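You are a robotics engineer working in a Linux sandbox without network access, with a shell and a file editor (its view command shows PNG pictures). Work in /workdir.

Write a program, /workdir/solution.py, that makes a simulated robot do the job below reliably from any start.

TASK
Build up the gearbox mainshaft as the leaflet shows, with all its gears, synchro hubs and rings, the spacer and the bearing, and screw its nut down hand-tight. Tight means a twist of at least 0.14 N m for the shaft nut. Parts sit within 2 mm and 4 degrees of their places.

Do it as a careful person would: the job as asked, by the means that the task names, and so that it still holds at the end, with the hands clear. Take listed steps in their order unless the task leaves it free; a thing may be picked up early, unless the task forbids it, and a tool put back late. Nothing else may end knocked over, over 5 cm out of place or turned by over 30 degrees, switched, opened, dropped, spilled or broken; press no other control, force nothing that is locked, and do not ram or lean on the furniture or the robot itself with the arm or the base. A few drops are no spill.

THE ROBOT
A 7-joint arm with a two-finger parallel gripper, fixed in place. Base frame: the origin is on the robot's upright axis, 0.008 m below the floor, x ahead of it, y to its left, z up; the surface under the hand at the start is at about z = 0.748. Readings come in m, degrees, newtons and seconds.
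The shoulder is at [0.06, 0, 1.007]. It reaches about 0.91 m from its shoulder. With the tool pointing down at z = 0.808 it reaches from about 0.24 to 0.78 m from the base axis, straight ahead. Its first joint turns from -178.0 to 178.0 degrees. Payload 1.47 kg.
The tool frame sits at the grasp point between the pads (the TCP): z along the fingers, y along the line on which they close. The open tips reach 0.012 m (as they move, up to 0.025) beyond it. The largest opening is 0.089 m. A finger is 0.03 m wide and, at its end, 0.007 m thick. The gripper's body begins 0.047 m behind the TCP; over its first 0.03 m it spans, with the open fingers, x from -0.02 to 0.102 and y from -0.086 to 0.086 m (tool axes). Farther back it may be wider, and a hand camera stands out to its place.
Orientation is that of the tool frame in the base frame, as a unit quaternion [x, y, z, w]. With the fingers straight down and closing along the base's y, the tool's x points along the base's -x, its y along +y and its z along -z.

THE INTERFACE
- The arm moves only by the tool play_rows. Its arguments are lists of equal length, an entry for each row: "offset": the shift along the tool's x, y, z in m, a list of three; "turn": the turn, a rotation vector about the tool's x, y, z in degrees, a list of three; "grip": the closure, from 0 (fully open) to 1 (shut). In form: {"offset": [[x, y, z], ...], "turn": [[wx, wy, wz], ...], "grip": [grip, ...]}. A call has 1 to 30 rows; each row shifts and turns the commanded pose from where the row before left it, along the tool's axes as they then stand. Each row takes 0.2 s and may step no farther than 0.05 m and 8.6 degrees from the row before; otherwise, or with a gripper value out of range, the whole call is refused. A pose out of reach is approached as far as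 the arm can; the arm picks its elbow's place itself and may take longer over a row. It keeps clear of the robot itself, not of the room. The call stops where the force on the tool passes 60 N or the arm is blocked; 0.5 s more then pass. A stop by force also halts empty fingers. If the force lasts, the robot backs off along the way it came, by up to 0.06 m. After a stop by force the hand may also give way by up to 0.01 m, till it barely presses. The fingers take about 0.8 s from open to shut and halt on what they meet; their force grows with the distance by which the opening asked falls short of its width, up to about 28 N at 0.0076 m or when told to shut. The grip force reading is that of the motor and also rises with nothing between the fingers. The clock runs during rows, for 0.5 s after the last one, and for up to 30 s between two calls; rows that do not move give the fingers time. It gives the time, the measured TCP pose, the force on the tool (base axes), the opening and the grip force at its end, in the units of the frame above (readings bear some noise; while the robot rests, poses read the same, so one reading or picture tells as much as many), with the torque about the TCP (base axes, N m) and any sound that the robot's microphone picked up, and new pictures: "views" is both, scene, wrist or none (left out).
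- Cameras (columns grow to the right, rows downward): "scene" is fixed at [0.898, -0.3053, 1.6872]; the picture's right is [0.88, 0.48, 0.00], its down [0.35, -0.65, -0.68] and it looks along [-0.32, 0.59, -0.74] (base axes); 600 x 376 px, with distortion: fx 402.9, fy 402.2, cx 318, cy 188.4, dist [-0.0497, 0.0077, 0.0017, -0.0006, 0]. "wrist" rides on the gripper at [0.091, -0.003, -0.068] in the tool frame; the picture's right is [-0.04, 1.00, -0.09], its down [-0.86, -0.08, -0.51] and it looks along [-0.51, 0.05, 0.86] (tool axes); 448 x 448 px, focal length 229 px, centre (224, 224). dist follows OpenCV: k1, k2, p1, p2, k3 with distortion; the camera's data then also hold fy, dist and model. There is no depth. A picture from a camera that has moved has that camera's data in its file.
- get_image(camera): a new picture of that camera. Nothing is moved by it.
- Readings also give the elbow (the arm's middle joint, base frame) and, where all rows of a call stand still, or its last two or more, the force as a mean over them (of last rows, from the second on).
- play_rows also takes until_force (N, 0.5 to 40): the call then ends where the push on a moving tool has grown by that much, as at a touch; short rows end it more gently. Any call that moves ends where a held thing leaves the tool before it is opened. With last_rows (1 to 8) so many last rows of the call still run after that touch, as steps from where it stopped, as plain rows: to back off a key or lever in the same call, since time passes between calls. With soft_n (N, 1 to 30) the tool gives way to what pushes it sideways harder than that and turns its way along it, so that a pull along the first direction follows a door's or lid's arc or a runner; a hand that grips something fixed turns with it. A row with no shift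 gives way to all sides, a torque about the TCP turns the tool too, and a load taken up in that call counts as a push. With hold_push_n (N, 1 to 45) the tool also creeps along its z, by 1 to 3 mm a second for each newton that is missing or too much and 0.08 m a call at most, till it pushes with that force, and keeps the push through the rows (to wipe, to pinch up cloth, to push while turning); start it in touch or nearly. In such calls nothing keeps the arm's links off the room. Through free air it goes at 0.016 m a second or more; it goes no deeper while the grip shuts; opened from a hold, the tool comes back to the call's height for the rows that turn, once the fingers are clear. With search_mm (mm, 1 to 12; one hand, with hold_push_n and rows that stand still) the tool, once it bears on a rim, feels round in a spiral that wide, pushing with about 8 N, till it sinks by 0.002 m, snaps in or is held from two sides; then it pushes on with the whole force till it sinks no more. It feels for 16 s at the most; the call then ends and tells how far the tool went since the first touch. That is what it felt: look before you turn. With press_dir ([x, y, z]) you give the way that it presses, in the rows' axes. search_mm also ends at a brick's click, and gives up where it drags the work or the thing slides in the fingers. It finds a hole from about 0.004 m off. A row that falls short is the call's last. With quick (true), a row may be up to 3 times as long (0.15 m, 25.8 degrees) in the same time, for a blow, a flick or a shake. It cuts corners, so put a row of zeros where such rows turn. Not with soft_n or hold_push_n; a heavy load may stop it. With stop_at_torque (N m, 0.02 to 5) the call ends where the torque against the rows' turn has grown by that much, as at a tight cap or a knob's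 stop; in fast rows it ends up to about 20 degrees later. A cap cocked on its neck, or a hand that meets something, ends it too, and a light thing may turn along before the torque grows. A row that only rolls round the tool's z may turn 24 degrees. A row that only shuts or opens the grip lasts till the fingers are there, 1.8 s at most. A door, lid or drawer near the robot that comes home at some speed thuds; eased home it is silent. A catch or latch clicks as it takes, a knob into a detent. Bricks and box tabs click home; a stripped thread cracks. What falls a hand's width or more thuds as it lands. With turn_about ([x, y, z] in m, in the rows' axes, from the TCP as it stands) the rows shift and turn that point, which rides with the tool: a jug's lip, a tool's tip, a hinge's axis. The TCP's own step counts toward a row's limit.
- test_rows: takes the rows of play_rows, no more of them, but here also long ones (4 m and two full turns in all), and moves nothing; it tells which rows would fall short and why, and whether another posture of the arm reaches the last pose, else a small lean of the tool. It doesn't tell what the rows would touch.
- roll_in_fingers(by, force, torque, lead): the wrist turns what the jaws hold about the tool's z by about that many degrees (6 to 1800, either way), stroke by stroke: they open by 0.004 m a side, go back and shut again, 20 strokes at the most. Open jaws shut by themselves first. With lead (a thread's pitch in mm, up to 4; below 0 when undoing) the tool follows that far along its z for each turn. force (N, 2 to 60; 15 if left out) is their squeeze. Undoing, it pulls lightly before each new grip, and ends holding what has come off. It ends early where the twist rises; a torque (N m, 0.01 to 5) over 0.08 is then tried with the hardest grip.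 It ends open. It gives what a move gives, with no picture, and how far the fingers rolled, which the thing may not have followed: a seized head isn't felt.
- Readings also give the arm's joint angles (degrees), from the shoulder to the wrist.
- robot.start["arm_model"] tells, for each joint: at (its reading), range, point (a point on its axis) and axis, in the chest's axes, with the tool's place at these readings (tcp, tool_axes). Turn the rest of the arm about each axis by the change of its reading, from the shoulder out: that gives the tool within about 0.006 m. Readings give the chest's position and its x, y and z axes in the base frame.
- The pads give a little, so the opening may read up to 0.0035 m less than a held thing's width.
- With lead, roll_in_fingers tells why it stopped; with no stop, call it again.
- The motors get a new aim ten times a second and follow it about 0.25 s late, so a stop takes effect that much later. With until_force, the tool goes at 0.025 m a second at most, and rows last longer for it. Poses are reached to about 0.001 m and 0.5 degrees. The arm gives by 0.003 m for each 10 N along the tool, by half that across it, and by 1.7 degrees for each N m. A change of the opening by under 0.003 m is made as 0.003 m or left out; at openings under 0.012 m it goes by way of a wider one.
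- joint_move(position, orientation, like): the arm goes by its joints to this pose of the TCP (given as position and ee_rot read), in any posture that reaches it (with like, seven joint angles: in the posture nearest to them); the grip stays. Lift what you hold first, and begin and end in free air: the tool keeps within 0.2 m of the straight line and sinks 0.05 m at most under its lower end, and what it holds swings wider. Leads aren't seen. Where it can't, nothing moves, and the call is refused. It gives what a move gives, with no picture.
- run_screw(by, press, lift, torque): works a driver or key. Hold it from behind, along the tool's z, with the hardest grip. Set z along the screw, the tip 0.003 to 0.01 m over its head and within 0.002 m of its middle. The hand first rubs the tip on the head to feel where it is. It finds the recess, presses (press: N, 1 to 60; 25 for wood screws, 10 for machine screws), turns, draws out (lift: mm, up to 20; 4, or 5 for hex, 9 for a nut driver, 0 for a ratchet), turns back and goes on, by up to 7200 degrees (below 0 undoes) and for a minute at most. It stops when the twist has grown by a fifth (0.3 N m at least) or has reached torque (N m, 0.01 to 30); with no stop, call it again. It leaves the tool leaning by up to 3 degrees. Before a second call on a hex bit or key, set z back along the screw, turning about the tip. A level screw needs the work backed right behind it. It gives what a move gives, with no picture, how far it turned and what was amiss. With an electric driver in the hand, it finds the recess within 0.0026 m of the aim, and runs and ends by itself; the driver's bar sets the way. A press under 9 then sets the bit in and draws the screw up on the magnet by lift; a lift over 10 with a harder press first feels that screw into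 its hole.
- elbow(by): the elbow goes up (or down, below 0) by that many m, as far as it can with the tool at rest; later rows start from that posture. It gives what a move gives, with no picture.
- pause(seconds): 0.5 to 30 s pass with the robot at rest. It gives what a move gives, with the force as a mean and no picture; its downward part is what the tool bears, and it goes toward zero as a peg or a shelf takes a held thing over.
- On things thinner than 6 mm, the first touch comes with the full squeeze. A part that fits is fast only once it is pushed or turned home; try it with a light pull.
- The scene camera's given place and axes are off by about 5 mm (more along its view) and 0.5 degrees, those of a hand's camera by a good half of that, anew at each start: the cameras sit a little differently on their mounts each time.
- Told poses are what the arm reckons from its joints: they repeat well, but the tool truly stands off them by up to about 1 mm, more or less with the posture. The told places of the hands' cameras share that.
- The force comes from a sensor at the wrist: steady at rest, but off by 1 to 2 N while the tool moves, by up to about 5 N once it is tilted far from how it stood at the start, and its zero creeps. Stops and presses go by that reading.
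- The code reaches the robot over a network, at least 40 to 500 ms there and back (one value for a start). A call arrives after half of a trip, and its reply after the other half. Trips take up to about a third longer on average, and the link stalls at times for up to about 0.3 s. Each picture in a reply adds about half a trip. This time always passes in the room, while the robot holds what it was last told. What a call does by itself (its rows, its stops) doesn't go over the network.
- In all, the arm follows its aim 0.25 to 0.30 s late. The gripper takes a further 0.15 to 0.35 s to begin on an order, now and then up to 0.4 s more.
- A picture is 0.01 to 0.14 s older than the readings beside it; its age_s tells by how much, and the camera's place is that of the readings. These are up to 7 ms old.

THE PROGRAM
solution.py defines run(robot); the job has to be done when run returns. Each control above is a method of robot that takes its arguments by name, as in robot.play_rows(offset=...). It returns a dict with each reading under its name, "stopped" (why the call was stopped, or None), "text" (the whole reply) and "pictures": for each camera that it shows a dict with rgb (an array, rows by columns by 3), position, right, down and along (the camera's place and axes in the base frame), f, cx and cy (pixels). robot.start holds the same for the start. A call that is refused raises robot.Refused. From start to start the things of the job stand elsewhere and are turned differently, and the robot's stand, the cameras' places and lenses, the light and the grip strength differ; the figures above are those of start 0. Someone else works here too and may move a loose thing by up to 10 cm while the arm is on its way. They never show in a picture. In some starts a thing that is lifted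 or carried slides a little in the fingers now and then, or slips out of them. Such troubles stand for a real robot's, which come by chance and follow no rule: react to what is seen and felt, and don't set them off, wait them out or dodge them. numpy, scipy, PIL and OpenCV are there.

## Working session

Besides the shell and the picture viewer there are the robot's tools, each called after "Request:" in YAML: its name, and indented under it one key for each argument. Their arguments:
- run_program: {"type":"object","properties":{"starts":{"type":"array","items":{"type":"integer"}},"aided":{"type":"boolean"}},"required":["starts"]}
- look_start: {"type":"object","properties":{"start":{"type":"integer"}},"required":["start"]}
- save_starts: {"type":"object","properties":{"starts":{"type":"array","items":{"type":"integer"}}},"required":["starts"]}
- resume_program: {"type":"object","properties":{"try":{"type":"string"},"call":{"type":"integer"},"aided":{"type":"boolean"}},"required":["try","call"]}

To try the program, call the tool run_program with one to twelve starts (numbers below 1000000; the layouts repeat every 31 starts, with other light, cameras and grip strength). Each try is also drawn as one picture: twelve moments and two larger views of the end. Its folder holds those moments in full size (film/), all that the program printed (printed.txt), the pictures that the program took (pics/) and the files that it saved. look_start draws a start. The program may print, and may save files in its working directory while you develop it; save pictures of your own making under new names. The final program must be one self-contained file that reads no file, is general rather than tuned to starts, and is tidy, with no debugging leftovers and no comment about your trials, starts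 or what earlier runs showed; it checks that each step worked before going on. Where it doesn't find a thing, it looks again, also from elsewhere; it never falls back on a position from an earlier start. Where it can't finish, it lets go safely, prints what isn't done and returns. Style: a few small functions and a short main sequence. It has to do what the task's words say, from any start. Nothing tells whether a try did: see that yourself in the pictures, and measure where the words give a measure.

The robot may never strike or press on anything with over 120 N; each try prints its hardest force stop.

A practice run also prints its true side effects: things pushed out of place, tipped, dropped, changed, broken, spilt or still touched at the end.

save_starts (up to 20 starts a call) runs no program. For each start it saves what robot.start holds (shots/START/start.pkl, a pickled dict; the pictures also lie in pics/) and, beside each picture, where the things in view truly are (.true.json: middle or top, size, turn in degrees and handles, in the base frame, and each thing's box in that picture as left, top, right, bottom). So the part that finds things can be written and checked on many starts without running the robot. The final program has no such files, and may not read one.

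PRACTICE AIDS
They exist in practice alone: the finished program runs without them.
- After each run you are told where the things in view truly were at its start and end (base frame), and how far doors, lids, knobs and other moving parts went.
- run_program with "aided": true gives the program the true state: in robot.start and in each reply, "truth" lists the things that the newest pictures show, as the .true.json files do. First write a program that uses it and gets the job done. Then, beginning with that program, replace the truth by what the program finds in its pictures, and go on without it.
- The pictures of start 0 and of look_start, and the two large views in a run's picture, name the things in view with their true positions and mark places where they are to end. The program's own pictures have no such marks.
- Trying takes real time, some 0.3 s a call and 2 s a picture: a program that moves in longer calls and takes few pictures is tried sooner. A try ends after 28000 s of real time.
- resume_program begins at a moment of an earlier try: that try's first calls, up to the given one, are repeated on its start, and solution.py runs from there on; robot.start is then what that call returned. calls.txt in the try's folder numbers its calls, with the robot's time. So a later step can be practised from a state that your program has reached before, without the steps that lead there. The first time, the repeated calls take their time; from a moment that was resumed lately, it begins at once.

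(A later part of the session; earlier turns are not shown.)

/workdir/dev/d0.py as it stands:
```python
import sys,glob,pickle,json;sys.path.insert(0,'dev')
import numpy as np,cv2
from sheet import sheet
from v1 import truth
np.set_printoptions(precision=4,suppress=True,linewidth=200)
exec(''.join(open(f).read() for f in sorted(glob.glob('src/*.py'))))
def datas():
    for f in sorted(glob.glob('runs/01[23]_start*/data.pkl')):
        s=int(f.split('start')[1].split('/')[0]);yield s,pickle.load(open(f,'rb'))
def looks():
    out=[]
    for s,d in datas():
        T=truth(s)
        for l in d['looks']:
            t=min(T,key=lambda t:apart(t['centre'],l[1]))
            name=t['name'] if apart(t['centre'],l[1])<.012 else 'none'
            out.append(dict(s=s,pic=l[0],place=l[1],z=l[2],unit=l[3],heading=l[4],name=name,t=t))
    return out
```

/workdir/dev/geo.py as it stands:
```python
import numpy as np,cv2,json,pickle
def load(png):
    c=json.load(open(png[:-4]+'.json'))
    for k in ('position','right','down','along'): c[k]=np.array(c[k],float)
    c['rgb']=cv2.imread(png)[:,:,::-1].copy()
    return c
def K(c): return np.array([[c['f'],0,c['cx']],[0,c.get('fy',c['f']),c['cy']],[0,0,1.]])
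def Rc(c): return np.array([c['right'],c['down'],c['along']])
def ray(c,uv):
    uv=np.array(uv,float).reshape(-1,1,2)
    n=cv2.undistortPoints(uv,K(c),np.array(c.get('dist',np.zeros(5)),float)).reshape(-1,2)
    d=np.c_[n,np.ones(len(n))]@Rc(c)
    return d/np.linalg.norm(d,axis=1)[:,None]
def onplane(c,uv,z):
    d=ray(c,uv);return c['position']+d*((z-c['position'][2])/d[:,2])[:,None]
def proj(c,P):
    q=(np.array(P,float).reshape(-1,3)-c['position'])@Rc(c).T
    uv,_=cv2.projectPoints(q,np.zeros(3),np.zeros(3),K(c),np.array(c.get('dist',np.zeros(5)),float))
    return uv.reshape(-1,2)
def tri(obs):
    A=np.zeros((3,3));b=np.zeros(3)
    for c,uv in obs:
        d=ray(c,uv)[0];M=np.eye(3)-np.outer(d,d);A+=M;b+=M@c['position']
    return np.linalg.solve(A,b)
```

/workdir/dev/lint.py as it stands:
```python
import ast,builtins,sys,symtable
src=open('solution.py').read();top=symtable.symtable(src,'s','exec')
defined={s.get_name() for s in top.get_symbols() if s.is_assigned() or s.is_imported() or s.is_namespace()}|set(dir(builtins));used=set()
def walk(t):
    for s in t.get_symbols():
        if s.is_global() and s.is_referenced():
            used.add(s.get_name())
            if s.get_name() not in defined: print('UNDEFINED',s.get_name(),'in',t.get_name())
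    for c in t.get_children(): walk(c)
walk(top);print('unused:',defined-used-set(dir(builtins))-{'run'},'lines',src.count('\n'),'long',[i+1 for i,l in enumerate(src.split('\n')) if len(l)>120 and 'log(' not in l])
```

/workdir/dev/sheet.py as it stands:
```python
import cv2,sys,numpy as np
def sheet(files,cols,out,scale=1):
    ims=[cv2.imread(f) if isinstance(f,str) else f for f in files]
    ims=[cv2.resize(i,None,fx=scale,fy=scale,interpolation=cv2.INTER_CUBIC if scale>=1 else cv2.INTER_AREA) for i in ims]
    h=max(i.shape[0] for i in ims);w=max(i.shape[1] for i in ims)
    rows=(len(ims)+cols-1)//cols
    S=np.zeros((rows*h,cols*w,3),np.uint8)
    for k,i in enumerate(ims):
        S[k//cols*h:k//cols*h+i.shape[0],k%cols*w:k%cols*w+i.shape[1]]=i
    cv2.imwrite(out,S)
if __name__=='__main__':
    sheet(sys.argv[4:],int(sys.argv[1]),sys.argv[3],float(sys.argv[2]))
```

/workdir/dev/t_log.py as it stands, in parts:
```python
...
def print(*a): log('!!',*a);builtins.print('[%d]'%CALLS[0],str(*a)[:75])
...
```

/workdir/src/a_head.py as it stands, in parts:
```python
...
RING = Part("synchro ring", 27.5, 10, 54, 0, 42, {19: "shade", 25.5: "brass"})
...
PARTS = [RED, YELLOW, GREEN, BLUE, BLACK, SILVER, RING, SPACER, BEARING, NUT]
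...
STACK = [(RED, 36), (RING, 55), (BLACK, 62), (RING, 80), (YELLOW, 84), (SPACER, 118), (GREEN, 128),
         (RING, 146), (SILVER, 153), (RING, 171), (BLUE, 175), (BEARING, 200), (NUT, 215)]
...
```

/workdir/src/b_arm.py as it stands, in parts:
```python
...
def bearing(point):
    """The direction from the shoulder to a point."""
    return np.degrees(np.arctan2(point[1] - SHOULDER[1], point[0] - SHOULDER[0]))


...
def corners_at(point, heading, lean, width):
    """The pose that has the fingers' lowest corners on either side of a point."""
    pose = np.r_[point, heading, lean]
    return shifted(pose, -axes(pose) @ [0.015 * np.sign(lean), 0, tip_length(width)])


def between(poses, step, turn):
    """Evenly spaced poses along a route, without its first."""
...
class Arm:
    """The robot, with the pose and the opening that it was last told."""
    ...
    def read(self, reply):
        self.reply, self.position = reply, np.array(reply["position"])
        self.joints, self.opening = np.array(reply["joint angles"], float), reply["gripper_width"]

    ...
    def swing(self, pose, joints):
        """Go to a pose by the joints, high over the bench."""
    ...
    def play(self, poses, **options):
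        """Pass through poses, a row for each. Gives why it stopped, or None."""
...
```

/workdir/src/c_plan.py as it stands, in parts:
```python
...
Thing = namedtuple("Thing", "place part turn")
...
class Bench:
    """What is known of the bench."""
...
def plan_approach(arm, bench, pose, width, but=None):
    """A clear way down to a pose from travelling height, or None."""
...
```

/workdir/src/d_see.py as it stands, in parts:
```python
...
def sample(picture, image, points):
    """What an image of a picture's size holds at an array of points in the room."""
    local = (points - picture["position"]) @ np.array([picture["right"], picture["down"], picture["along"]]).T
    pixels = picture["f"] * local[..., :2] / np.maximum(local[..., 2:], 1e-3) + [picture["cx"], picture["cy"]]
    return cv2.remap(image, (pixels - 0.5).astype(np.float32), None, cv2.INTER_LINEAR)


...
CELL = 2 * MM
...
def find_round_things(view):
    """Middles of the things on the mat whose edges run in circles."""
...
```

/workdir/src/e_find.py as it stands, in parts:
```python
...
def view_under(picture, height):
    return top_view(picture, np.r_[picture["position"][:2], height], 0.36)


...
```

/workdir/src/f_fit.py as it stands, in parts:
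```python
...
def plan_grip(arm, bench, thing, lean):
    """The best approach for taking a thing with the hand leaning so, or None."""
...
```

Request:
run_program:
  starts: [0,2,4,7,10,6]
  aided: true

```text
start 0: the program ran to its end; ended at 1636 s after 831 calls; force stops 0; side effects: gb bearing is still touched; picture: runs/020_start0/film.png
truly, at the start (base frame, m): red ringed gear middle [0.276, 0.409, 0.761], turned -134.0 degrees; synchro ring middle [0.387, 0.649, 0.753], turned -159.0 degrees; black synchro hub middle [0.437, 0.289, 0.759], turned 135.0 degrees; synchro ring middle [0.532, 0.538, 0.753], turned -141.0 degrees; yellow ringed gear middle [0.765, 0.219, 0.765], turned 155.0 degrees; spacer collar middle [0.195, 0.513, 0.753], turned 33.0 degrees; green ringed gear middle [0.517, 0.294, 0.76], turned -20.0 degrees; synchro ring middle [0.648, 0.202, 0.753], turned -4.0 degrees; silver synchro hub middle [0.322, 0.568, 0.759], turned 26.0 degrees; synchro ring middle [0.643, 0.286, 0.753], turned -95.0 degrees; blue ringed gear middle [0.689, 0.378, 0.76], turned 116.0 degrees; ball bearing middle [0.779, 0.083, 0.755], turned -86.0 degrees; shaft nut middle [0.379, 0.465, 0.755], turned 83.0 degrees
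truly, at the end (base frame, m): red ringed gear middle [0.477, 0.413, 0.796], turned -76.0 degrees; synchro ring middle [0.477, 0.413, 0.922], turned 167.0 degrees; black synchro hub middle [0.477, 0.413, 0.82], turned 148.0 degrees; synchro ring middle [0.477, 0.413, 0.898], turned -145.0 degrees; yellow ringed gear middle [0.477, 0.413, 0.848], turned -162.0 degrees; green ringed gear middle [0.477, 0.413, 0.887], turned -54.0 degrees; synchro ring middle [0.477, 0.413, 0.807], turned 33.0 degrees; silver synchro hub middle [0.477, 0.413, 0.911], turned 26.0 degrees; blue ringed gear middle [0.477, 0.413, 0.934], turned 146.0 degrees; ball bearing middle [0.477, 0.413, 0.96], turned -61.0 degrees; shaft nut middle [0.379, 0.465, 0.755], turned 83.0 degrees
[503] ball bearing: not to be found: ball bearing
[565] ball bearing: not to be found: ball bearing
[638] ball bearing: not to be found: ball bearing
[696] ball bearing: not to be found: ball bearing
[762] ball bearing: not to be found: ball bearing
[825] ball bearing: not to be found: ball bearing
[831] FAILED the ball bearing did not get to its seat

start 2: the program crashed; ended at 967 s after 422 calls; force stops 0; side effects: none; picture: runs/020_start2/film.png
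truly, at the start (base frame, m): red ringed gear middle [0.661, 0.123, 0.752], turned 14.0 degrees; synchro ring middle [0.289, 0.448, 0.744], turned -101.0 degrees; black synchro hub middle [0.146, 0.396, 0.75], turned -126.0 degrees; synchro ring middle [0.73, 0.027, 0.744], turned 106.0 degrees; yellow ringed gear middle [0.568, 0.363, 0.757], turned 19.0 degrees; spacer collar middle [0.185, 0.333, 0.744], turned -73.0 degrees; green ringed gear middle [0.334, 0.166, 0.752], turned 143.0 degrees; synchro ring middle [0.273, 0.263, 0.744], turned -34.0 degrees; silver synchro hub middle [0.413, 0.074, 0.75], turned 45.0 degrees; synchro ring middle [0.007, 0.543, 0.744], turned 75.0 degrees; blue ringed gear middle [0.19, 0.549, 0.752], turned 146.0 degrees; ball bearing middle [0.435, 0.219, 0.746], turned 92.0 degrees; shaft nut middle [0.454, 0.424, 0.746], turned -95.0 degrees
truly, at the end (base frame, m): red ringed gear middle [0.348, 0.363, 0.791], turned 67.0 degrees; synchro ring middle [0.348, 0.363, 0.829], turned -29.0 degrees; black synchro hub middle [0.348, 0.363, 0.817], turned -49.0 degrees; synchro ring middle [0.73, 0.027, 0.744], turned 106.0 degrees; yellow ringed gear middle [0.348, 0.362, 0.847], turned 17.0 degrees; green ringed gear middle [0.348, 0.363, 0.889], turned 89.0 degrees; synchro ring middle [0.348, 0.363, 0.803], turned 53.0 degrees; silver synchro hub middle [0.474, 0.047, 0.75], turned 45.0 degrees; synchro ring middle [0.007, 0.543, 0.744], turned 75.0 degrees; blue ringed gear middle [0.19, 0.549, 0.752], turned 146.0 degrees; ball bearing middle [0.435, 0.219, 0.746], turned 92.0 degrees; shaft nut middle [0.454, 0.424, 0.746], turned -95.0 degrees
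g: stopped in row 4: the held thing left the tool; the commanded
Traceback (most recent call last):
  File "solution.py", line 349, in travel
    arm.swing(pose, joints)
    ~~~~~~~~~^^^^^^^^^^^^^^
  File "solution.py", line 137, in swing
    reply = self.robot.joint_move(position=pose[:3].tolist(), like=list(map(float, joints)),
  File "solution.py", line 937, in f
    try: r=getattr(s.r,n)(**k)
           ~~~~~~~~~~~~~~^^^^^
Refused: it found no way there; nothing moved

During handling of the above exception, another exception occurred:

Traceback (most recent call last):
  File "solution.py", line 949, in run
    build(arm,bench);print('DONE %.0fs'%(time.time()-t0))
    ~~~~~^^^^^^^^^^^
  File "solution.py", line 916, in build
    fit(arm, bench, part, seat)
    ~~~^^^^^^^^^^^^^^^^^^^^^^^^
  File "solution.py", line 842, in fit
    held_at = fetch(arm, bench, part)
  File "solution.py", line 772, in fetch
    held_at = pick(arm, bench, thing, approach)
  File "solution.py", line 728, in pick
    come_down(arm, bench, approach, part.hold * bench.unit + SPARE)
    ~~~~~~~~~^^^^^^^^^^^^^^^^^^^^^^^^^^^^^^^^^^^^^^^^^^^^^^^^^^^^^^
  File "solution.py", line 359, in come_down
    travel(arm, bench, approach.route[0], approach.first_joints)
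    ~~~~~~^^^^^^^^^^^^^^^^^^^^^^^^^^^^^^^^^^^^^^^^^^^^^^^^^^^^^^
  File "solution.py", line 354, in travel
    arm.swing(pose, joints)
    ~~~~~~~~~^^^^^^^^^^^^^^
  File "solution.py", line 137, in swing
    reply = self.robot.joint_move(position=pose[:3].tolist(), like=list(map(float, joints)),
  File "solution.py", line 937, in f
    try: r=getattr(s.r,n)(**k)
           ~~~~~~~~~~~~~~^^^^^
Refused: it found no way there; nothing moved

start 4: the program ran to its end; ended at 1380 s after 547 calls; force stops 0; side effects: none; picture: runs/020_start4/film.png
truly, at the start (base frame, m): red ringed gear middle [0.708, 0.06, 0.755], turned 162.0 degrees; synchro ring middle [0.611, 0.394, 0.748], turned 31.0 degrees; black synchro hub middle [0.381, 0.642, 0.754], turned -111.0 degrees; synchro ring middle [0.563, 0.285, 0.748], turned 41.0 degrees; yellow ringed gear middle [0.334, 0.443, 0.759], turned 28.0 degrees; spacer collar middle [0.834, 0.157, 0.748], turned 98.0 degrees; green ringed gear middle [0.7, 0.235, 0.755], turned 144.0 degrees; synchro ring middle [0.709, 0.43, 0.748], turned -125.0 degrees; silver synchro hub middle [0.202, 0.537, 0.754], turned -35.0 degrees; synchro ring middle [0.206, 0.662, 0.748], turned 82.0 degrees; blue ringed gear middle [0.426, 0.297, 0.755], turned -172.0 degrees; ball bearing middle [0.515, 0.2, 0.75], turned 30.0 degrees; shaft nut middle [0.248, 0.757, 0.75], turned 133.0 degrees
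truly, at the end (base frame, m): red ringed gear middle [0.487, 0.402, 0.789], turned -161.0 degrees; yellow ringed gear middle [0.486, 0.402, 0.838], turned 63.0 degrees; green ringed gear middle [0.487, 0.401, 0.876], turned -179.0 degrees; synchro ring middle [0.487, 0.401, 0.909], turned -101.0 degrees; silver synchro hub middle [0.487, 0.402, 0.898], turned -106.0 degrees; blue ringed gear middle [0.487, 0.402, 0.92], turned 178.0 degrees; ball bearing middle [0.487, 0.402, 0.938], turned 28.0 degrees; shaft nut middle [0.486, 0.402, 0.952], turned 16.0 degrees
[273] yellow gear: stopped in row 3: the held thing left the tool; the commanded 
[493] shaft nut: the arm fell short of its aim
[547] DONE 856s

start 7: the program ran to its end; ended at 1553 s after 809 calls; force stops 0; side effects: the hand isn't clear of gb bearing; picture: runs/020_start7/film.png
truly, at the start (base frame, m): red ringed gear middle [0.264, 0.266, 0.758], turned 10.0 degrees; synchro ring middle [0.705, 0.188, 0.75], turned -150.0 degrees; black synchro hub middle [0.91, 0.022, 0.756], turned 92.0 degrees; synchro ring middle [0.404, 0.3, 0.75], turned -90.0 degrees; yellow ringed gear middle [0.543, 0.078, 0.762], turned -51.0 degrees; spacer collar middle [0.734, 0.117, 0.75], turned 68.0 degrees; green ringed gear middle [0.327, 0.4, 0.757], turned -115.0 degrees; silver synchro hub middle [0.836, 0.05, 0.756], turned -155.0 degrees; synchro ring middle [0.71, -0.029, 0.75], turned 73.0 degrees; blue ringed gear middle [0.44, 0.164, 0.757], turned -82.0 degrees; ball bearing middle [0.874, 0.16, 0.752], turned 14.0 degrees; shaft nut middle [0.618, 0.336, 0.752], turned 138.0 degrees
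truly, at the end (base frame, m): red ringed gear middle [0.56, 0.233, 0.793], turned -123.0 degrees; synchro ring middle [0.56, 0.233, 0.917], turned -127.0 degrees; black synchro hub middle [0.56, 0.233, 0.816], turned 148.0 degrees; synchro ring middle [0.56, 0.233, 0.828], turned -107.0 degrees; yellow ringed gear middle [0.56, 0.233, 0.844], turned -95.0 degrees; green ringed gear middle [0.56, 0.233, 0.882], turned -86.0 degrees; synchro ring middle [0.56, 0.233, 0.804], turned -66.0 degrees; silver synchro hub middle [0.56, 0.233, 0.905], turned -153.0 degrees; synchro ring middle [0.56, 0.233, 0.892], turned 100.0 degrees; blue ringed gear middle [0.56, 0.233, 0.928], turned -124.0 degrees; ball bearing middle [0.56, 0.233, 0.951], turned 63.0 degrees; shaft nut middle [0.618, 0.336, 0.752], turned 138.0 degrees; leaflet middle [0.477, 0.609, 0.881], turned -37.0 degrees; mainshaft chart middle [0.9, 0.424, 0.874], turned -45.0 degrees
[521] ball bearing: not to be found: ball bearing, shaft nut
[578] ball bearing: not to be found: ball bearing, shaft nut
[635] ball bearing: not to be found: ball bearing, shaft nut
[687] ball bearing: not to be found: ball bearing, shaft nut
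[744] ball bearing: not to be found: ball bearing, shaft nut
[803] ball bearing: not to be found: ball bearing, shaft nut
[809] FAILED the ball bearing did not get to its seat

start 10: the program ran to its end; ended at 1046 s after 544 calls; force stops 0; side effects: gb hub1 is still touched; picture: runs/020_start10/film.png
truly, at the start (base frame, m): red ringed gear middle [0.549, -0.426, 0.757], turned 96.0 degrees; synchro ring middle [0.315, -0.646, 0.749], turned 148.0 degrees; black synchro hub middle [0.679, -0.33, 0.755], turned 102.0 degrees; synchro ring middle [0.431, -0.365, 0.749], turned 131.0 degrees; yellow ringed gear middle [0.143, -0.587, 0.762], turned -121.0 degrees; spacer collar middle [0.398, -0.278, 0.749], turned 42.0 degrees; green ringed gear middle [0.064, -0.651, 0.757], turned 46.0 degrees; synchro ring middle [0.239, -0.432, 0.749], turned -70.0 degrees; silver synchro hub middle [0.63, -0.235, 0.755], turned -100.0 degrees; synchro ring middle [0.104, -0.495, 0.749], turned 80.0 degrees; blue ringed gear middle [-0.04, -0.734, 0.757], turned -41.0 degrees; ball bearing middle [0.46, -0.468, 0.751], turned 57.0 degrees; shaft nut middle [0.463, -0.312, 0.751], turned 119.0 degrees
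truly, at the end (base frame, m): red ringed gear middle [0.308, -0.538, 0.796], turned 72.0 degrees; synchro ring middle [0.315, -0.646, 0.749], turned 148.0 degrees; black synchro hub middle [0.307, -0.538, 0.822], turned 92.0 degrees; synchro ring middle [0.308, -0.539, 0.906], turned 159.0 degrees; yellow ringed gear middle [0.308, -0.538, 0.852], turned -119.0 degrees; green ringed gear middle [0.308, -0.539, 0.895], turned 69.0 degrees; synchro ring middle [0.308, -0.538, 0.808], turned -52.0 degrees; silver synchro hub middle [0.307, -0.538, 0.92], turned -86.0 degrees; synchro ring middle [0.308, -0.538, 0.835], turned 69.0 degrees; blue ringed gear middle [-0.04, -0.734, 0.757], turned -41.0 degrees; ball bearing middle [0.46, -0.468, 0.751], turned 57.0 degrees; shaft nut middle [0.463, -0.312, 0.751], turned 119.0 degrees; mainshaft chart middle [0.317, -0.875, 0.867], turned -137.0 degrees; leaflet middle [0.7, -0.606, 0.886], turned -153.0 degrees
[308] green gear: stopped in row 5: the held thing left the tool; the commanded p
[409] silver hub: the jaws missed the silver hub
[455] silver hub: stopped in row 4: the held thing left the tool; the commanded p
[516] synchro ring: the synchro ring is not to be seen well
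[520] synchro ring: the synchro ring is not to be seen well
[524] synchro ring: the synchro ring is not to be seen well
[528] synchro ring: the synchro ring is not to be seen well
[532] synchro ring: the synchro ring is not to be seen well
[536] synchro ring: the synchro ring is not to be seen well
[540] synchro ring: the synchro ring is not to be seen well
[544] FAILED the synchro ring did not get to its seat

start 6: the program ran to its end; ended at 1389 s after 613 calls; force stops 0; side effects: none; picture: runs/020_start6/film.png
truly, at the start (base frame, m): red ringed gear middle [0.501, 0.046, 0.747], turned 118.0 degrees; synchro ring middle [0.291, 0.315, 0.739], turned -28.0 degrees; black synchro hub middle [0.583, -0.07, 0.745], turned -173.0 degrees; synchro ring middle [0.151, 0.504, 0.739], turned 107.0 degrees; yellow ringed gear middle [0.558, 0.276, 0.751], turned 162.0 degrees; spacer collar middle [0.432, 0.231, 0.739], turned 48.0 degrees; green ringed gear middle [0.302, 0.626, 0.746], turned 29.0 degrees; synchro ring middle [0.364, 0.18, 0.739], turned 25.0 degrees; silver synchro hub middle [0.633, 0.043, 0.745], turned 127.0 degrees; synchro ring middle [0.49, 0.398, 0.739], turned -30.0 degrees; blue ringed gear middle [0.314, 0.421, 0.746], turned -141.0 degrees; ball bearing middle [0.185, 0.724, 0.741], turned -151.0 degrees; shaft nut middle [0.228, 0.404, 0.741], turned 40.0 degrees
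truly, at the end (base frame, m): red ringed gear middle [0.412, 0.351, 0.783], turned 179.0 degrees; yellow ringed gear middle [0.412, 0.352, 0.834], turned 144.0 degrees; green ringed gear middle [0.412, 0.352, 0.873], turned -9.0 degrees; silver synchro hub middle [0.412, 0.351, 0.897], turned 122.0 degrees; synchro ring middle [0.412, 0.351, 0.909], turned -88.0 degrees; blue ringed gear middle [0.412, 0.351, 0.92], turned -94.0 degrees; ball bearing middle [0.412, 0.351, 0.939], turned -172.0 degrees; shaft nut middle [0.412, 0.351, 0.954], turned -90.0 degrees
[142] red gear: the jaws missed the red gear
[244] black hub: stopped in row 10: the held thing left the tool; the commanded p
[358] spacer collar: stopped in row 4: the held thing left the tool; the commande
[582] shaft nut: the arm fell short of its aim
[613] DONE 856s
```

```bash
cd /workdir; for s in 0 7; do echo == $s; grep -A22 "pick ball" runs/020_start$s/log.txt | cut -c1-100 | head -24; done; for s in 4 6; do echo == $s; grep -A60 "pick ball" runs/020_start$s/log.txt | cut -c1-100; done
```

```text
== 0
[427] pick ball bearing r 0.72 aside 135 lean 42 room 128 corner 0.7 False
[431]   width 45.4
[432]   route [0.449 0.294 0.294 0.   ]
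[437]   HELD along -0.3 across 0.6 up -0.4 tilt 3
[438]   stop -0.5 heading 164.8 shift 0 w 45.4 [-0.4  0.5  0.1]
[442]   top off by -1.5
[503] !! ball bearing: not to be found: ball bearing
[509]   top off by -2.2
[565] !! ball bearing: not to be found: ball bearing
[572]   top off by -2.5
[638] !! ball bearing: not to be found: ball bearing
[644]   top off by -2.7
[696] !! ball bearing: not to be found: ball bearing
[701]   top off by -3.0
[762] !! ball bearing: not to be found: ball bearing
[769]   top off by -3.1
[825] !! ball bearing: not to be found: ball bearing
[831]   top off by -2.8
[831] !! FAILED the ball bearing did not get to its seat
[831] 0.7479088408142294 0.0009930503636534369 [0.477 0.413 0.748] (-0.0005439318198520488+0.0003953
== 7
[455] pick ball bearing r 0.83 aside -150 lean 42 room 55 corner 0.8 False
[459]   width 46.7
[460]   route [0.32 0.14 0.14 0.  ]
[465]   HELD along 0.3 across 0.2 up -0.4 tilt 0
[466]   stop -1.5 heading -95.0 shift 0 w 46.2 [ 0.4 -0.4  4.3]
[470]   top off by -3.0
[521] !! ball bearing: not to be found: ball bearing, shaft nut
[527]   top off by -3.8
[578] !! ball bearing: not to be found: ball bearing, shaft nut
[584]   top off by -3.8
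[635] !! ball bearing: not to be found: ball bearing, shaft nut
[641]   top off by -3.9
[687] !! ball bearing: not to be found: ball bearing, shaft nut
[693]   top off by -4.3
[744] !! ball bearing: not to be found: ball bearing, shaft nut
[752]   top off by -4.2
[803] !! ball bearing: not to be found: ball bearing, shaft nut
[809]   top off by -4.8
[809] !! FAILED the ball bearing did not get to its seat
[809] 0.745521639419557 0.0009752844949479184 [0.56  0.233 0.746] (-0.0009743357574806341-0.00232580
== 4
[473] pick ball bearing r 0.56 aside -90 lean 42 room 177 corner 0.4 False
[477]   width 45.5
[478]   route [0.28 0.14 0.14 0.  ]
[482]   HELD along -0.9 across 1.3 up -1.4 tilt 0
[483]   stop -0.9 heading -76.8 shift 0 w 45.5 [ 1.4 -0.1 -0.6]
[487]   top off by -0.8
[492]   pressed -0.3 0.0223
[493] !! shaft nut: the arm fell short of its aim
[498]   top off by -14.9
[510] pick shaft nut r 0.78 aside -33 lean -40 room 145 corner -0.6 False
[512]   width 27.1
[513]   set down at [0.258 0.471 0.745]
[528] pick shaft nut r 0.51 aside 27 lean 0 room 133 corner -1.3 False
[532]   width 27.1
[533]   route [0.24 0.14 0.14 0.  ]
[538]   HELD along -0.6 across -0.1 up -2.1 tilt 0
[539]   stop -1.7 heading 43.2 shift 0 w 27.1 [-0.9 -0.9  4.6]
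[540]   rolled 720.0 224.4 None
[541]   rolled 720.0 222.3 None
[542] STOP the twist at the wrist rose to the torque asked for [0.488 0.402 0.977]
[542]   rolled 418.0 221.5 the twist at the wrist rose to the torque asked for
[546]   top off by 0.2
[547] !! DONE 856s
[547] 0.7446088408142293 0.0009425104068499815 [0.488 0.401 0.745] (0.002302162693914366-0.004112667
== 6
[563] pick ball bearing r 0.73 aside -135 lean 42 room 53 corner 0.9 False
[565]   width 46.4
[566]   route [0.437 0.288 0.288 0.   ]
[571]   HELD along 0.9 across -1.4 up -0.7 tilt 0
[572]   stop -0.2 heading -75.0 shift 0 w 46.4 [ 0.8 -0.7  1.2]
[576]   top off by -0.5
[581]   pressed -0.5 0.0235
[582] !! shaft nut: the arm fell short of its aim
[586]   top off by -15.0
[596] pick shaft nut r 0.44 aside 3 lean 0 room 78 corner -1.2 True
[598]   width 27.0
[599]   route [0.191 0.14  0.14  0.   ]
[604]   HELD along 0.0 across 0.8 up -2.8 tilt 0
[605]   stop 0.0 heading 45.0 shift 0 w 27.0 [ 0.5 -0.2  1.2]
[606]   rolled 720.0 224.3 None
[607]   rolled 720.0 222.4 None
[608] STOP the twist at the wrist rose to the torque asked for [0.411 0.352 0.976]
[608]   rolled 459.0 219.7 the twist at the wrist rose to the torque asked for
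[612]   top off by 0.1
[613] !! DONE 856s
[613] 0.7342088408142293 0.0009913225018823787 [0.411 0.352 0.734] (-0.0008584167426814092-0.0011476
```

```bash
cd /workdir && for s in 0 2 4 7 10 6; do echo == $s; grep -B3 -A2 -E "STOP|REFUSED|jaws missed" runs/020_start$s/log.txt | sed 's/the commanded pose is now the measured one//; s/stopped in//' | grep -v '!!.*left the'| cut -c1-110; grep HELD runs/020_start$s/log.txt | awk '{printf "%s/%s/%s/%s ",$4,$6,$8,$10}'; echo; done
```

```text
== 0
-0.6/-0.3/-0.7/0 0.4/-0.6/-0.5/0 0.4/-0.6/-0.4/0 1.5/-0.1/-0.6/0 1.5/-0.1/-0.1/0 -1.8/-1.0/-0.1/0 0.6/-0.3/-0.0/0 -0.6/-0.3/0.1/0 -0.6/-0.3/-0.2/0 -0.6/-0.3/-0.7/0 -0.6/0.4/-0.2/0 -0.3/0.6/-0.4/3 
== 2
[198] pick synchro ring r 0.34 aside -45 lean 20 room 13 corner 0.0 True
[202]   width 53.8
[203]   set down at [0.099 0.492 0.739]
[204] STOP  row 4: the held thing left the tool;  [0.266 0.261 0.943]
[213]   top off by -2.9
--
[406]   HELD along -0.6 across 1.0 up 0.4 tilt 0
[408]   stop -0.2 heading -68.6 shift 0 w 66.4 [-1.4 -1.1 -1.7]
[412]   top off by 0.1
[418] REFUSED joint_move it found no way there; nothing moved
[420] REFUSED joint_move it found no way there; nothing moved
[420] 0.7388344380248846 0.0010715575031322484 [0.349 0.362 0.739] (0.0038204766396223748-0.000624648185759255
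1.3/1.0/-0.4/0 0.3/1.1/-1.4/0 1.3/1.0/-0.5/0 2.3/0.8/-0.3/1 -0.6/1.0/-3.3/0 -0.6/1.0/-0.7/0 -0.6/1.0/0.4/0 
== 4
[266]   HELD along 1.6 across 0.1 up -1.3 tilt 0
[268]   stop -0.3 heading 163.2 shift 0 w 71.4 [ 1.2  2.1 -2.1]
[272]   top off by -1.7
[273] STOP  row 3: the held thing left the tool;  [0.481 0.403 0.956]
[278]   top off by -0.2
--
[539]   stop -1.7 heading 43.2 shift 0 w 27.1 [-0.9 -0.9  4.6]
[540]   rolled 720.0 224.4 None
[541]   rolled 720.0 222.3 None
[542] STOP the twist at the wrist rose to the torque asked for [0.488 0.402 0.977]
[542]   rolled 418.0 221.5 the twist at the wrist rose to the torque asked for
[546]   top off by 0.2
0.3/0.6/-2.0/0 -0.9/1.3/-2.6/0 1.3/-0.8/-0.4/0 -0.9/1.3/-1.6/0 1.6/0.1/-1.3/0 -0.7/0.4/-0.7/0 -0.7/0.4/-1.1/0 1.0/1.8/-1.8/0 -0.9/1.3/-2.9/0 -0.7/0.4/-1.3/0 -0.9/1.3/-1.4/0 -0.9/1.3/-1.4/0 -0.6/-0.1/-2.1/0 
== 7
0.3/0.2/-1.2/0 -0.7/0.3/-0.8/0 0.3/0.2/0.4/0 -0.8/0.2/-0.3/0 0.3/0.2/-0.0/0 0.3/0.2/-0.0/0 0.0/-0.4/-0.5/0 -1.3/-0.6/0.4/0 0.0/-0.4/-0.6/0 -0.7/0.3/-0.2/0 0.2/-0.8/-0.1/0 0.3/0.2/-0.4/0 
== 10
[302] pick green gear r 0.65 aside 120 lean 41 room 29 corner 0.1 False
[306]   width 64.9
[307]   route [0.271 0.271 0.271 0.   ]
[308] STOP  row 5: the held thing left the tool;  [ 0.063 -0.653  0.975]
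[308] SOUND thud
--
[393]   top off by 0.2
[404] pick silver hub r 0.62 aside 105 lean 42 room 47 corner -0.5 False
[408]   width 0.0
[409] !! silver hub: the jaws missed the silver hub
[418]   top off by -19.3
[450] pick silver hub r 0.59 aside 105 lean 42 room 46 corner 0.0 False
[454]   width 59.9
[455] STOP  row 4: the held thing left the tool;  [ 0.573 -0.299  0.821]
[463]   top off by -18.9
1.2/0.3/-1.4/0 1.4/-1.1/-0.6/0 -0.9/0.9/-1.6/0 0.1/0.8/-0.6/0 1.2/0.3/-0.9/0 -0.2/0.1/-1.4/0 1.8/1.1/-0.5/0 1.2/0.3/-1.0/0 2.6/0.5/-0.2/0 
== 6
[138] pick red gear r 0.44 aside -30 lean 42 room 12 corner -1.2 False
[141]   width 51.7
[142] !! red gear: the jaws missed the red gear
[152]   top off by -25.8
[182] pick red gear r 0.49 aside 90 lean 42 room 14 corner -0.5 False
--
[238] pick black hub r 0.53 aside 105 lean 43 room 21 corner -0.9 False
[242]   width 59.7
[243]   route [0.455 0.14  0.14  0.   ]
[244] STOP  row 10: the held thing left the tool;  [0.462 0.223 0.855]
[255]   top off by -19.0
--
[351]   HELD along -0.3 across -0.7 up 0.2 tilt 0
[353]   stop -0.5 heading -75.0 shift 0 w 71.9 [ 0.3 -2.  -3.3]
[357]   top off by -1.2
[358] STOP  row 4: the held thing left the tool;  [0.412 0.345 0.986]
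[363]   top off by -10.1
--
[605]   stop 0.0 heading 45.0 shift 0 w 27.0 [ 0.5 -0.2  1.2]
[606]   rolled 720.0 224.3 None
[607]   rolled 720.0 222.4 None
[608] STOP the twist at the wrist rose to the torque asked for [0.411 0.352 0.976]
[608]   rolled 459.0 219.7 the twist at the wrist rose to the torque asked for
[612]   top off by 0.1
-0.7/-0.4/0.0/0 0.7/-0.4/0.4/0 0.7/-0.4/0.4/0 -0.4/0.6/-0.6/0 -0.3/-0.7/0.2/0 0.4/0.6/-1.2/0 -1.4/0.8/0.5/0 -0.4/0.6/0.3/0 0.7/-0.4/0.2/0 0.7/-0.4/0.8/0 -0.7/-0.4/0.4/0 0.9/-1.4/-0.7/0 0.0/0.8/-2.8/0 
```

```bash
cd /workdir && cat >> dev/d0.py <<'EOF'
def restore(run):
    b=pickle.load(open(f'runs/{run}/bench.pkl','rb'))
    class R: start=b.pop('start')
    arm=Arm(R);bench=Bench();bench.__dict__.update(b);bench.to_do=STACK[-max(1,b['to_do']):]
    bench.things=[Thing(p,next((q for q in PARTS if q.name==n),None),t) for p,n,t in b['things']]
    return arm,bench
EOF
cat > dev/p2.py <<'EOF'
exec(open('dev/d0.py').read())
from geo import load
arm,b=restore('020_start2')
for t in b.things:
    if t.part is RING:
        a=plan_grip(arm,b,t,42);print(t.place,a.route[0],a.first_joints,a.last_joints)
arm,b=restore('020_start7')
F=[f for f in sorted(glob.glob('runs/020_start7/pics/*wrist.png')) if load(f)['position'][2]>1.15]
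print([f[-13:-10] for f in F][:30])
out=[]
for f in F[3:6]+F[8:11]+F[13:16]+F[18:21]:
    p=load(f);v=view_under(p,b.z+.012);im=sample(p,p['rgb'],v.points)[...,::-1].copy()
    for q in find_round_things(v): cv2.circle(im,tuple(np.round((q-v.points[0,0])[:2]/CELL).astype(int)),22,(0,255,255))
    cv2.circle(im,tuple(np.round((np.array([.618,.336])-v.points[0,0,:2])/CELL).astype(int)),14,(0,0,255));out.append(im)
sheet(out,4,'dev/s1.png')
EOF
python3 dev/p2.py; sed -n 416,421p runs/020_start2/calls.txt
```

```text
[0.7285 0.0253 0.7548] [  0.7271   0.0266   1.0988 137.1666  42.    ] [   4.1332   18.6778    9.2291   84.4441  -43.9935   58.2099 -107.2224] [  9.4588  44.0803  -1.851   96.2958 -72.688   31.7832 -66.8972]
[0.007  0.5431 0.7548] [  0.005    0.5435   1.0988 170.5772  42.    ] [112.733   30.9469  -0.5867  59.899  -36.9812 109.8766 -64.8349] [109.7042  46.3576  -0.1002  88.3267 -37.6507  72.9747 -40.5527]
['000', '002', '005', '007', '010', '012', '015', '018', '151', '153', '155', '157', '160', '529', '531', '533', '535', '537', '539', '541', '543', '545', '547', '555', '557', '559', '561', '563', '565', '567']
416 958.0 s play_rows
417 959.2 s play_rows
418 962.7 s play_rows
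419 965.0 s joint_move
420 966.2 s joint_move
```

View /workdir/dev/s1.png

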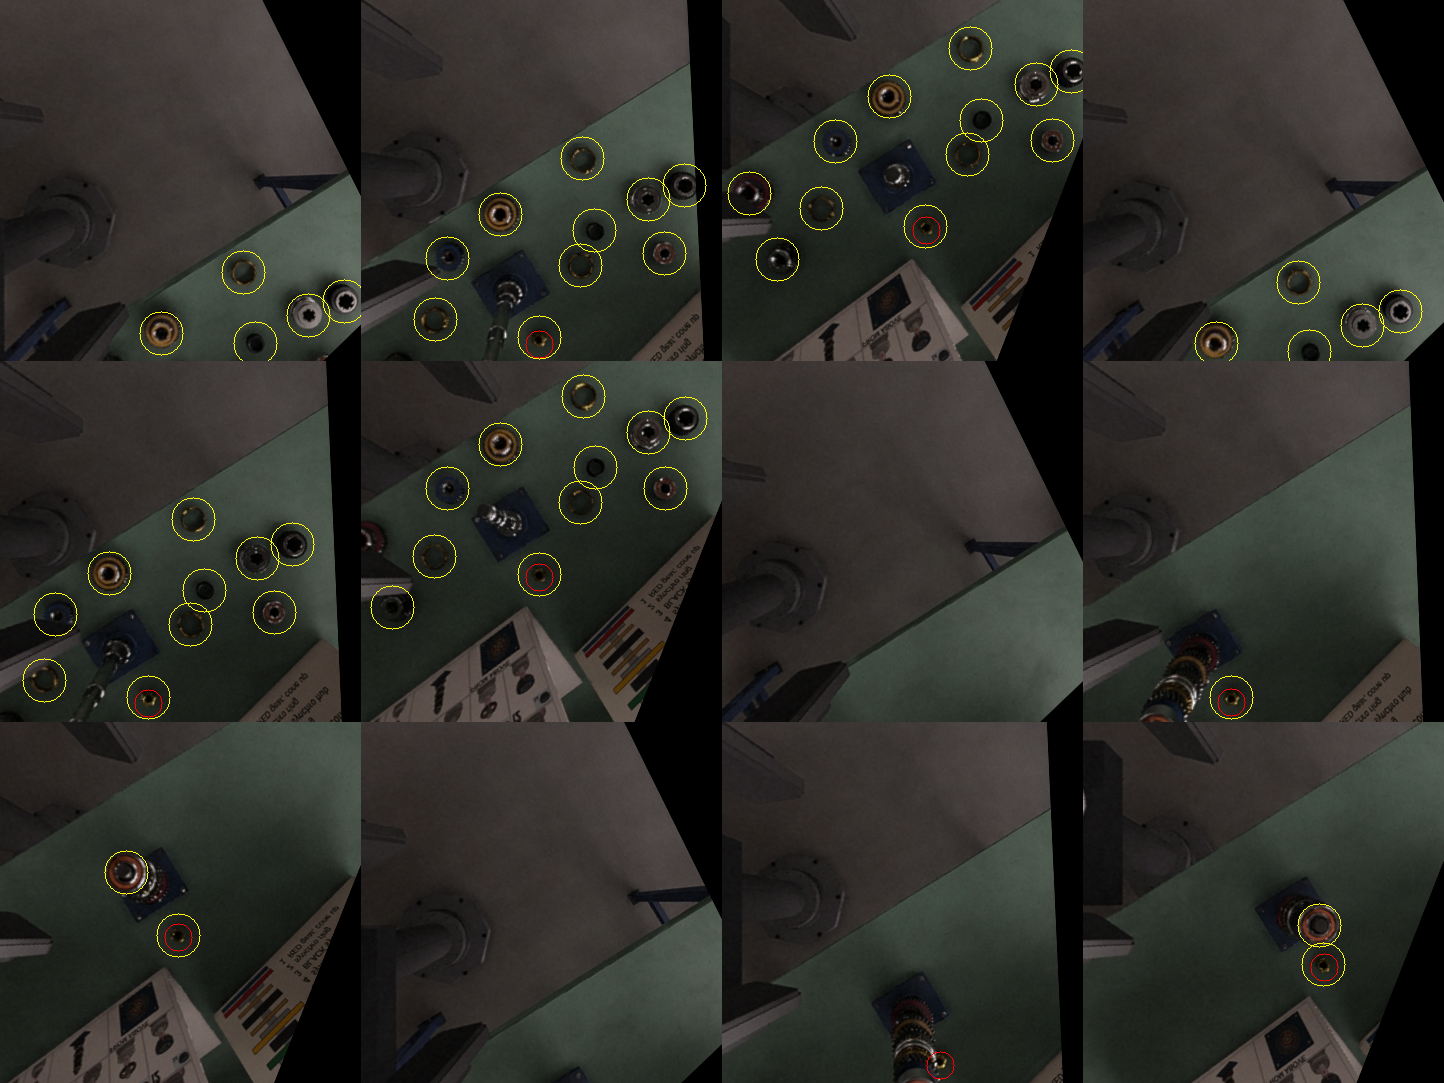

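```bash
cd /workdir && cat > dev/t_ref.py <<'EOF'
def run(robot):
    arm,bench=restore(robot);P=builtins.print
    P(arm.model['range'].T,arm.joints)
    j0,p0=arm.joints.copy(),arm.pose.copy()
    def go(pose,like):
        try:
            arm.swing(pose,like);P('ok',pose[3]-bearing(pose),np.round(like),np.round(arm.joints));arm.swing(p0,j0)
        except robot.Refused as e: P('REF',pose[3]-bearing(pose),np.round(like))
    t=[t for t in bench.things if t.part is RING and t.place[0]<.1][0]
    for aside in (45,60,75,90,-75):
        a=plan_approach(arm,bench,corners_at(np.r_[t.place[:2],bench.z+.04],bearing(t.place)+aside,42,.067),.067,but=t.place)
        if a: go(a.route[0],a.first_joints)
    pose=np.array([0.005,0.5435,1.0988,170.5772,42.])
    P(arm.play(between([arm.pose,pose],.04,7.5)),arm.joints)
EOF
python3 dev/mkresume.py runs/020_start2 dev/t_ref.py && python3 dev/lint.py | grep UNDEF; python3 -c "
import json,glob
seen=set()
for f in sorted(glob.glob('shots/*/pics/000_scene.true.json'))[:24]:
  for t in json.load(open(f))['things']:
    if t['size'][2]>.1: seen.add((t['name'],tuple(t['size'])))
print(sorted(seen))"
```

```text
[]
```

Request:
resume_program:
  try: "020_start2"
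  call: 420

```text
start 2: the program ran to its end; ended at 987 s after 10 calls; force stops 0; side effects: none; picture: runs/021_start2/film.png
truly, at the start (base frame, m): red ringed gear middle [0.661, 0.123, 0.752], turned 14.0 degrees; synchro ring middle [0.289, 0.448, 0.744], turned -101.0 degrees; black synchro hub middle [0.146, 0.396, 0.75], turned -126.0 degrees; synchro ring middle [0.73, 0.027, 0.744], turned 106.0 degrees; yellow ringed gear middle [0.568, 0.363, 0.757], turned 19.0 degrees; spacer collar middle [0.185, 0.333, 0.744], turned -73.0 degrees; green ringed gear middle [0.334, 0.166, 0.752], turned 143.0 degrees; synchro ring middle [0.273, 0.263, 0.744], turned -34.0 degrees; silver synchro hub middle [0.413, 0.074, 0.75], turned 45.0 degrees; synchro ring middle [0.007, 0.543, 0.744], turned 75.0 degrees; blue ringed gear middle [0.19, 0.549, 0.752], turned 146.0 degrees; ball bearing middle [0.435, 0.219, 0.746], turned 92.0 degrees; shaft nut middle [0.454, 0.424, 0.746], turned -95.0 degrees
truly, at the end (base frame, m): red ringed gear middle [0.348, 0.363, 0.791], turned 67.0 degrees; synchro ring middle [0.348, 0.363, 0.829], turned -29.0 degrees; black synchro hub middle [0.348, 0.363, 0.817], turned -49.0 degrees; synchro ring middle [0.73, 0.027, 0.744], turned 106.0 degrees; yellow ringed gear middle [0.348, 0.362, 0.847], turned 17.0 degrees; green ringed gear middle [0.348, 0.363, 0.889], turned 89.0 degrees; synchro ring middle [0.348, 0.363, 0.803], turned 53.0 degrees; silver synchro hub middle [0.474, 0.047, 0.75], turned 45.0 degrees; synchro ring middle [0.007, 0.543, 0.744], turned 75.0 degrees; blue ringed gear middle [0.19, 0.549, 0.752], turned 146.0 degrees; ball bearing middle [0.435, 0.219, 0.746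], turned 92.0 degrees; shaft nut middle [0.454, 0.424, 0.746], turned -95.0 degrees
[[-175. -116. -175.   -3. -175.  -95. -175.]
 [ 175.  118.  175.  181.  175.  178.  175.]] [91.5 -3.8  4.1 92.9  0.3 91.1  0. ]
ok 44.85428106247049 [109.  30.  -1.  59. -25. 126. -41.] [108.  30.   2.  59. -26. 126. -40.]
ok 59.82139862996375 [112.  21.   0.  73. -31. 116. -50.] [110.  21.   3.  73. -32. 116. -49.]
REF 74.80062313344152 [113.  31.  -1.  60. -37. 110. -65.]
ok 89.79339730244828 [112.  19.   1.  78. -40.  96. -72.] [110.  19.   4.  78. -41.  96. -72.]
ok -74.80062313344152 [ 78.  31.   1.  60.  37. 110.  65.] [ 79.  31.   0.  60.  37. 110.  65.]
None [103.5  31.6  15.3  59.2 -44.2 113.1 -61.9]
```

```bash
cd /workdir && python3 - <<'EOF'
import json,glob
seen=set()
for f in sorted(glob.glob('shots/*/pics/*.true.json')):
  for t in json.load(open(f))['things']:
    if t['size'][2]>.1: seen.add((t['name'][:4],tuple(t['size'])))
print(sorted(seen)[::4])
exec(open('dev/d0.py').read())
from geo import load
out=[]
for s in range(31):
    im=cv2.imread(f'shots/{s}/pics/000_scene.png');im=cv2.resize(im,(320,200),interpolation=cv2.INTER_AREA);cv2.putText(im,str(s),(2,16),0,.6,(0,255,255),2);out.append(im)
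sheet(out,5,'dev/s1.png')
EOF
```

```text
[]
```

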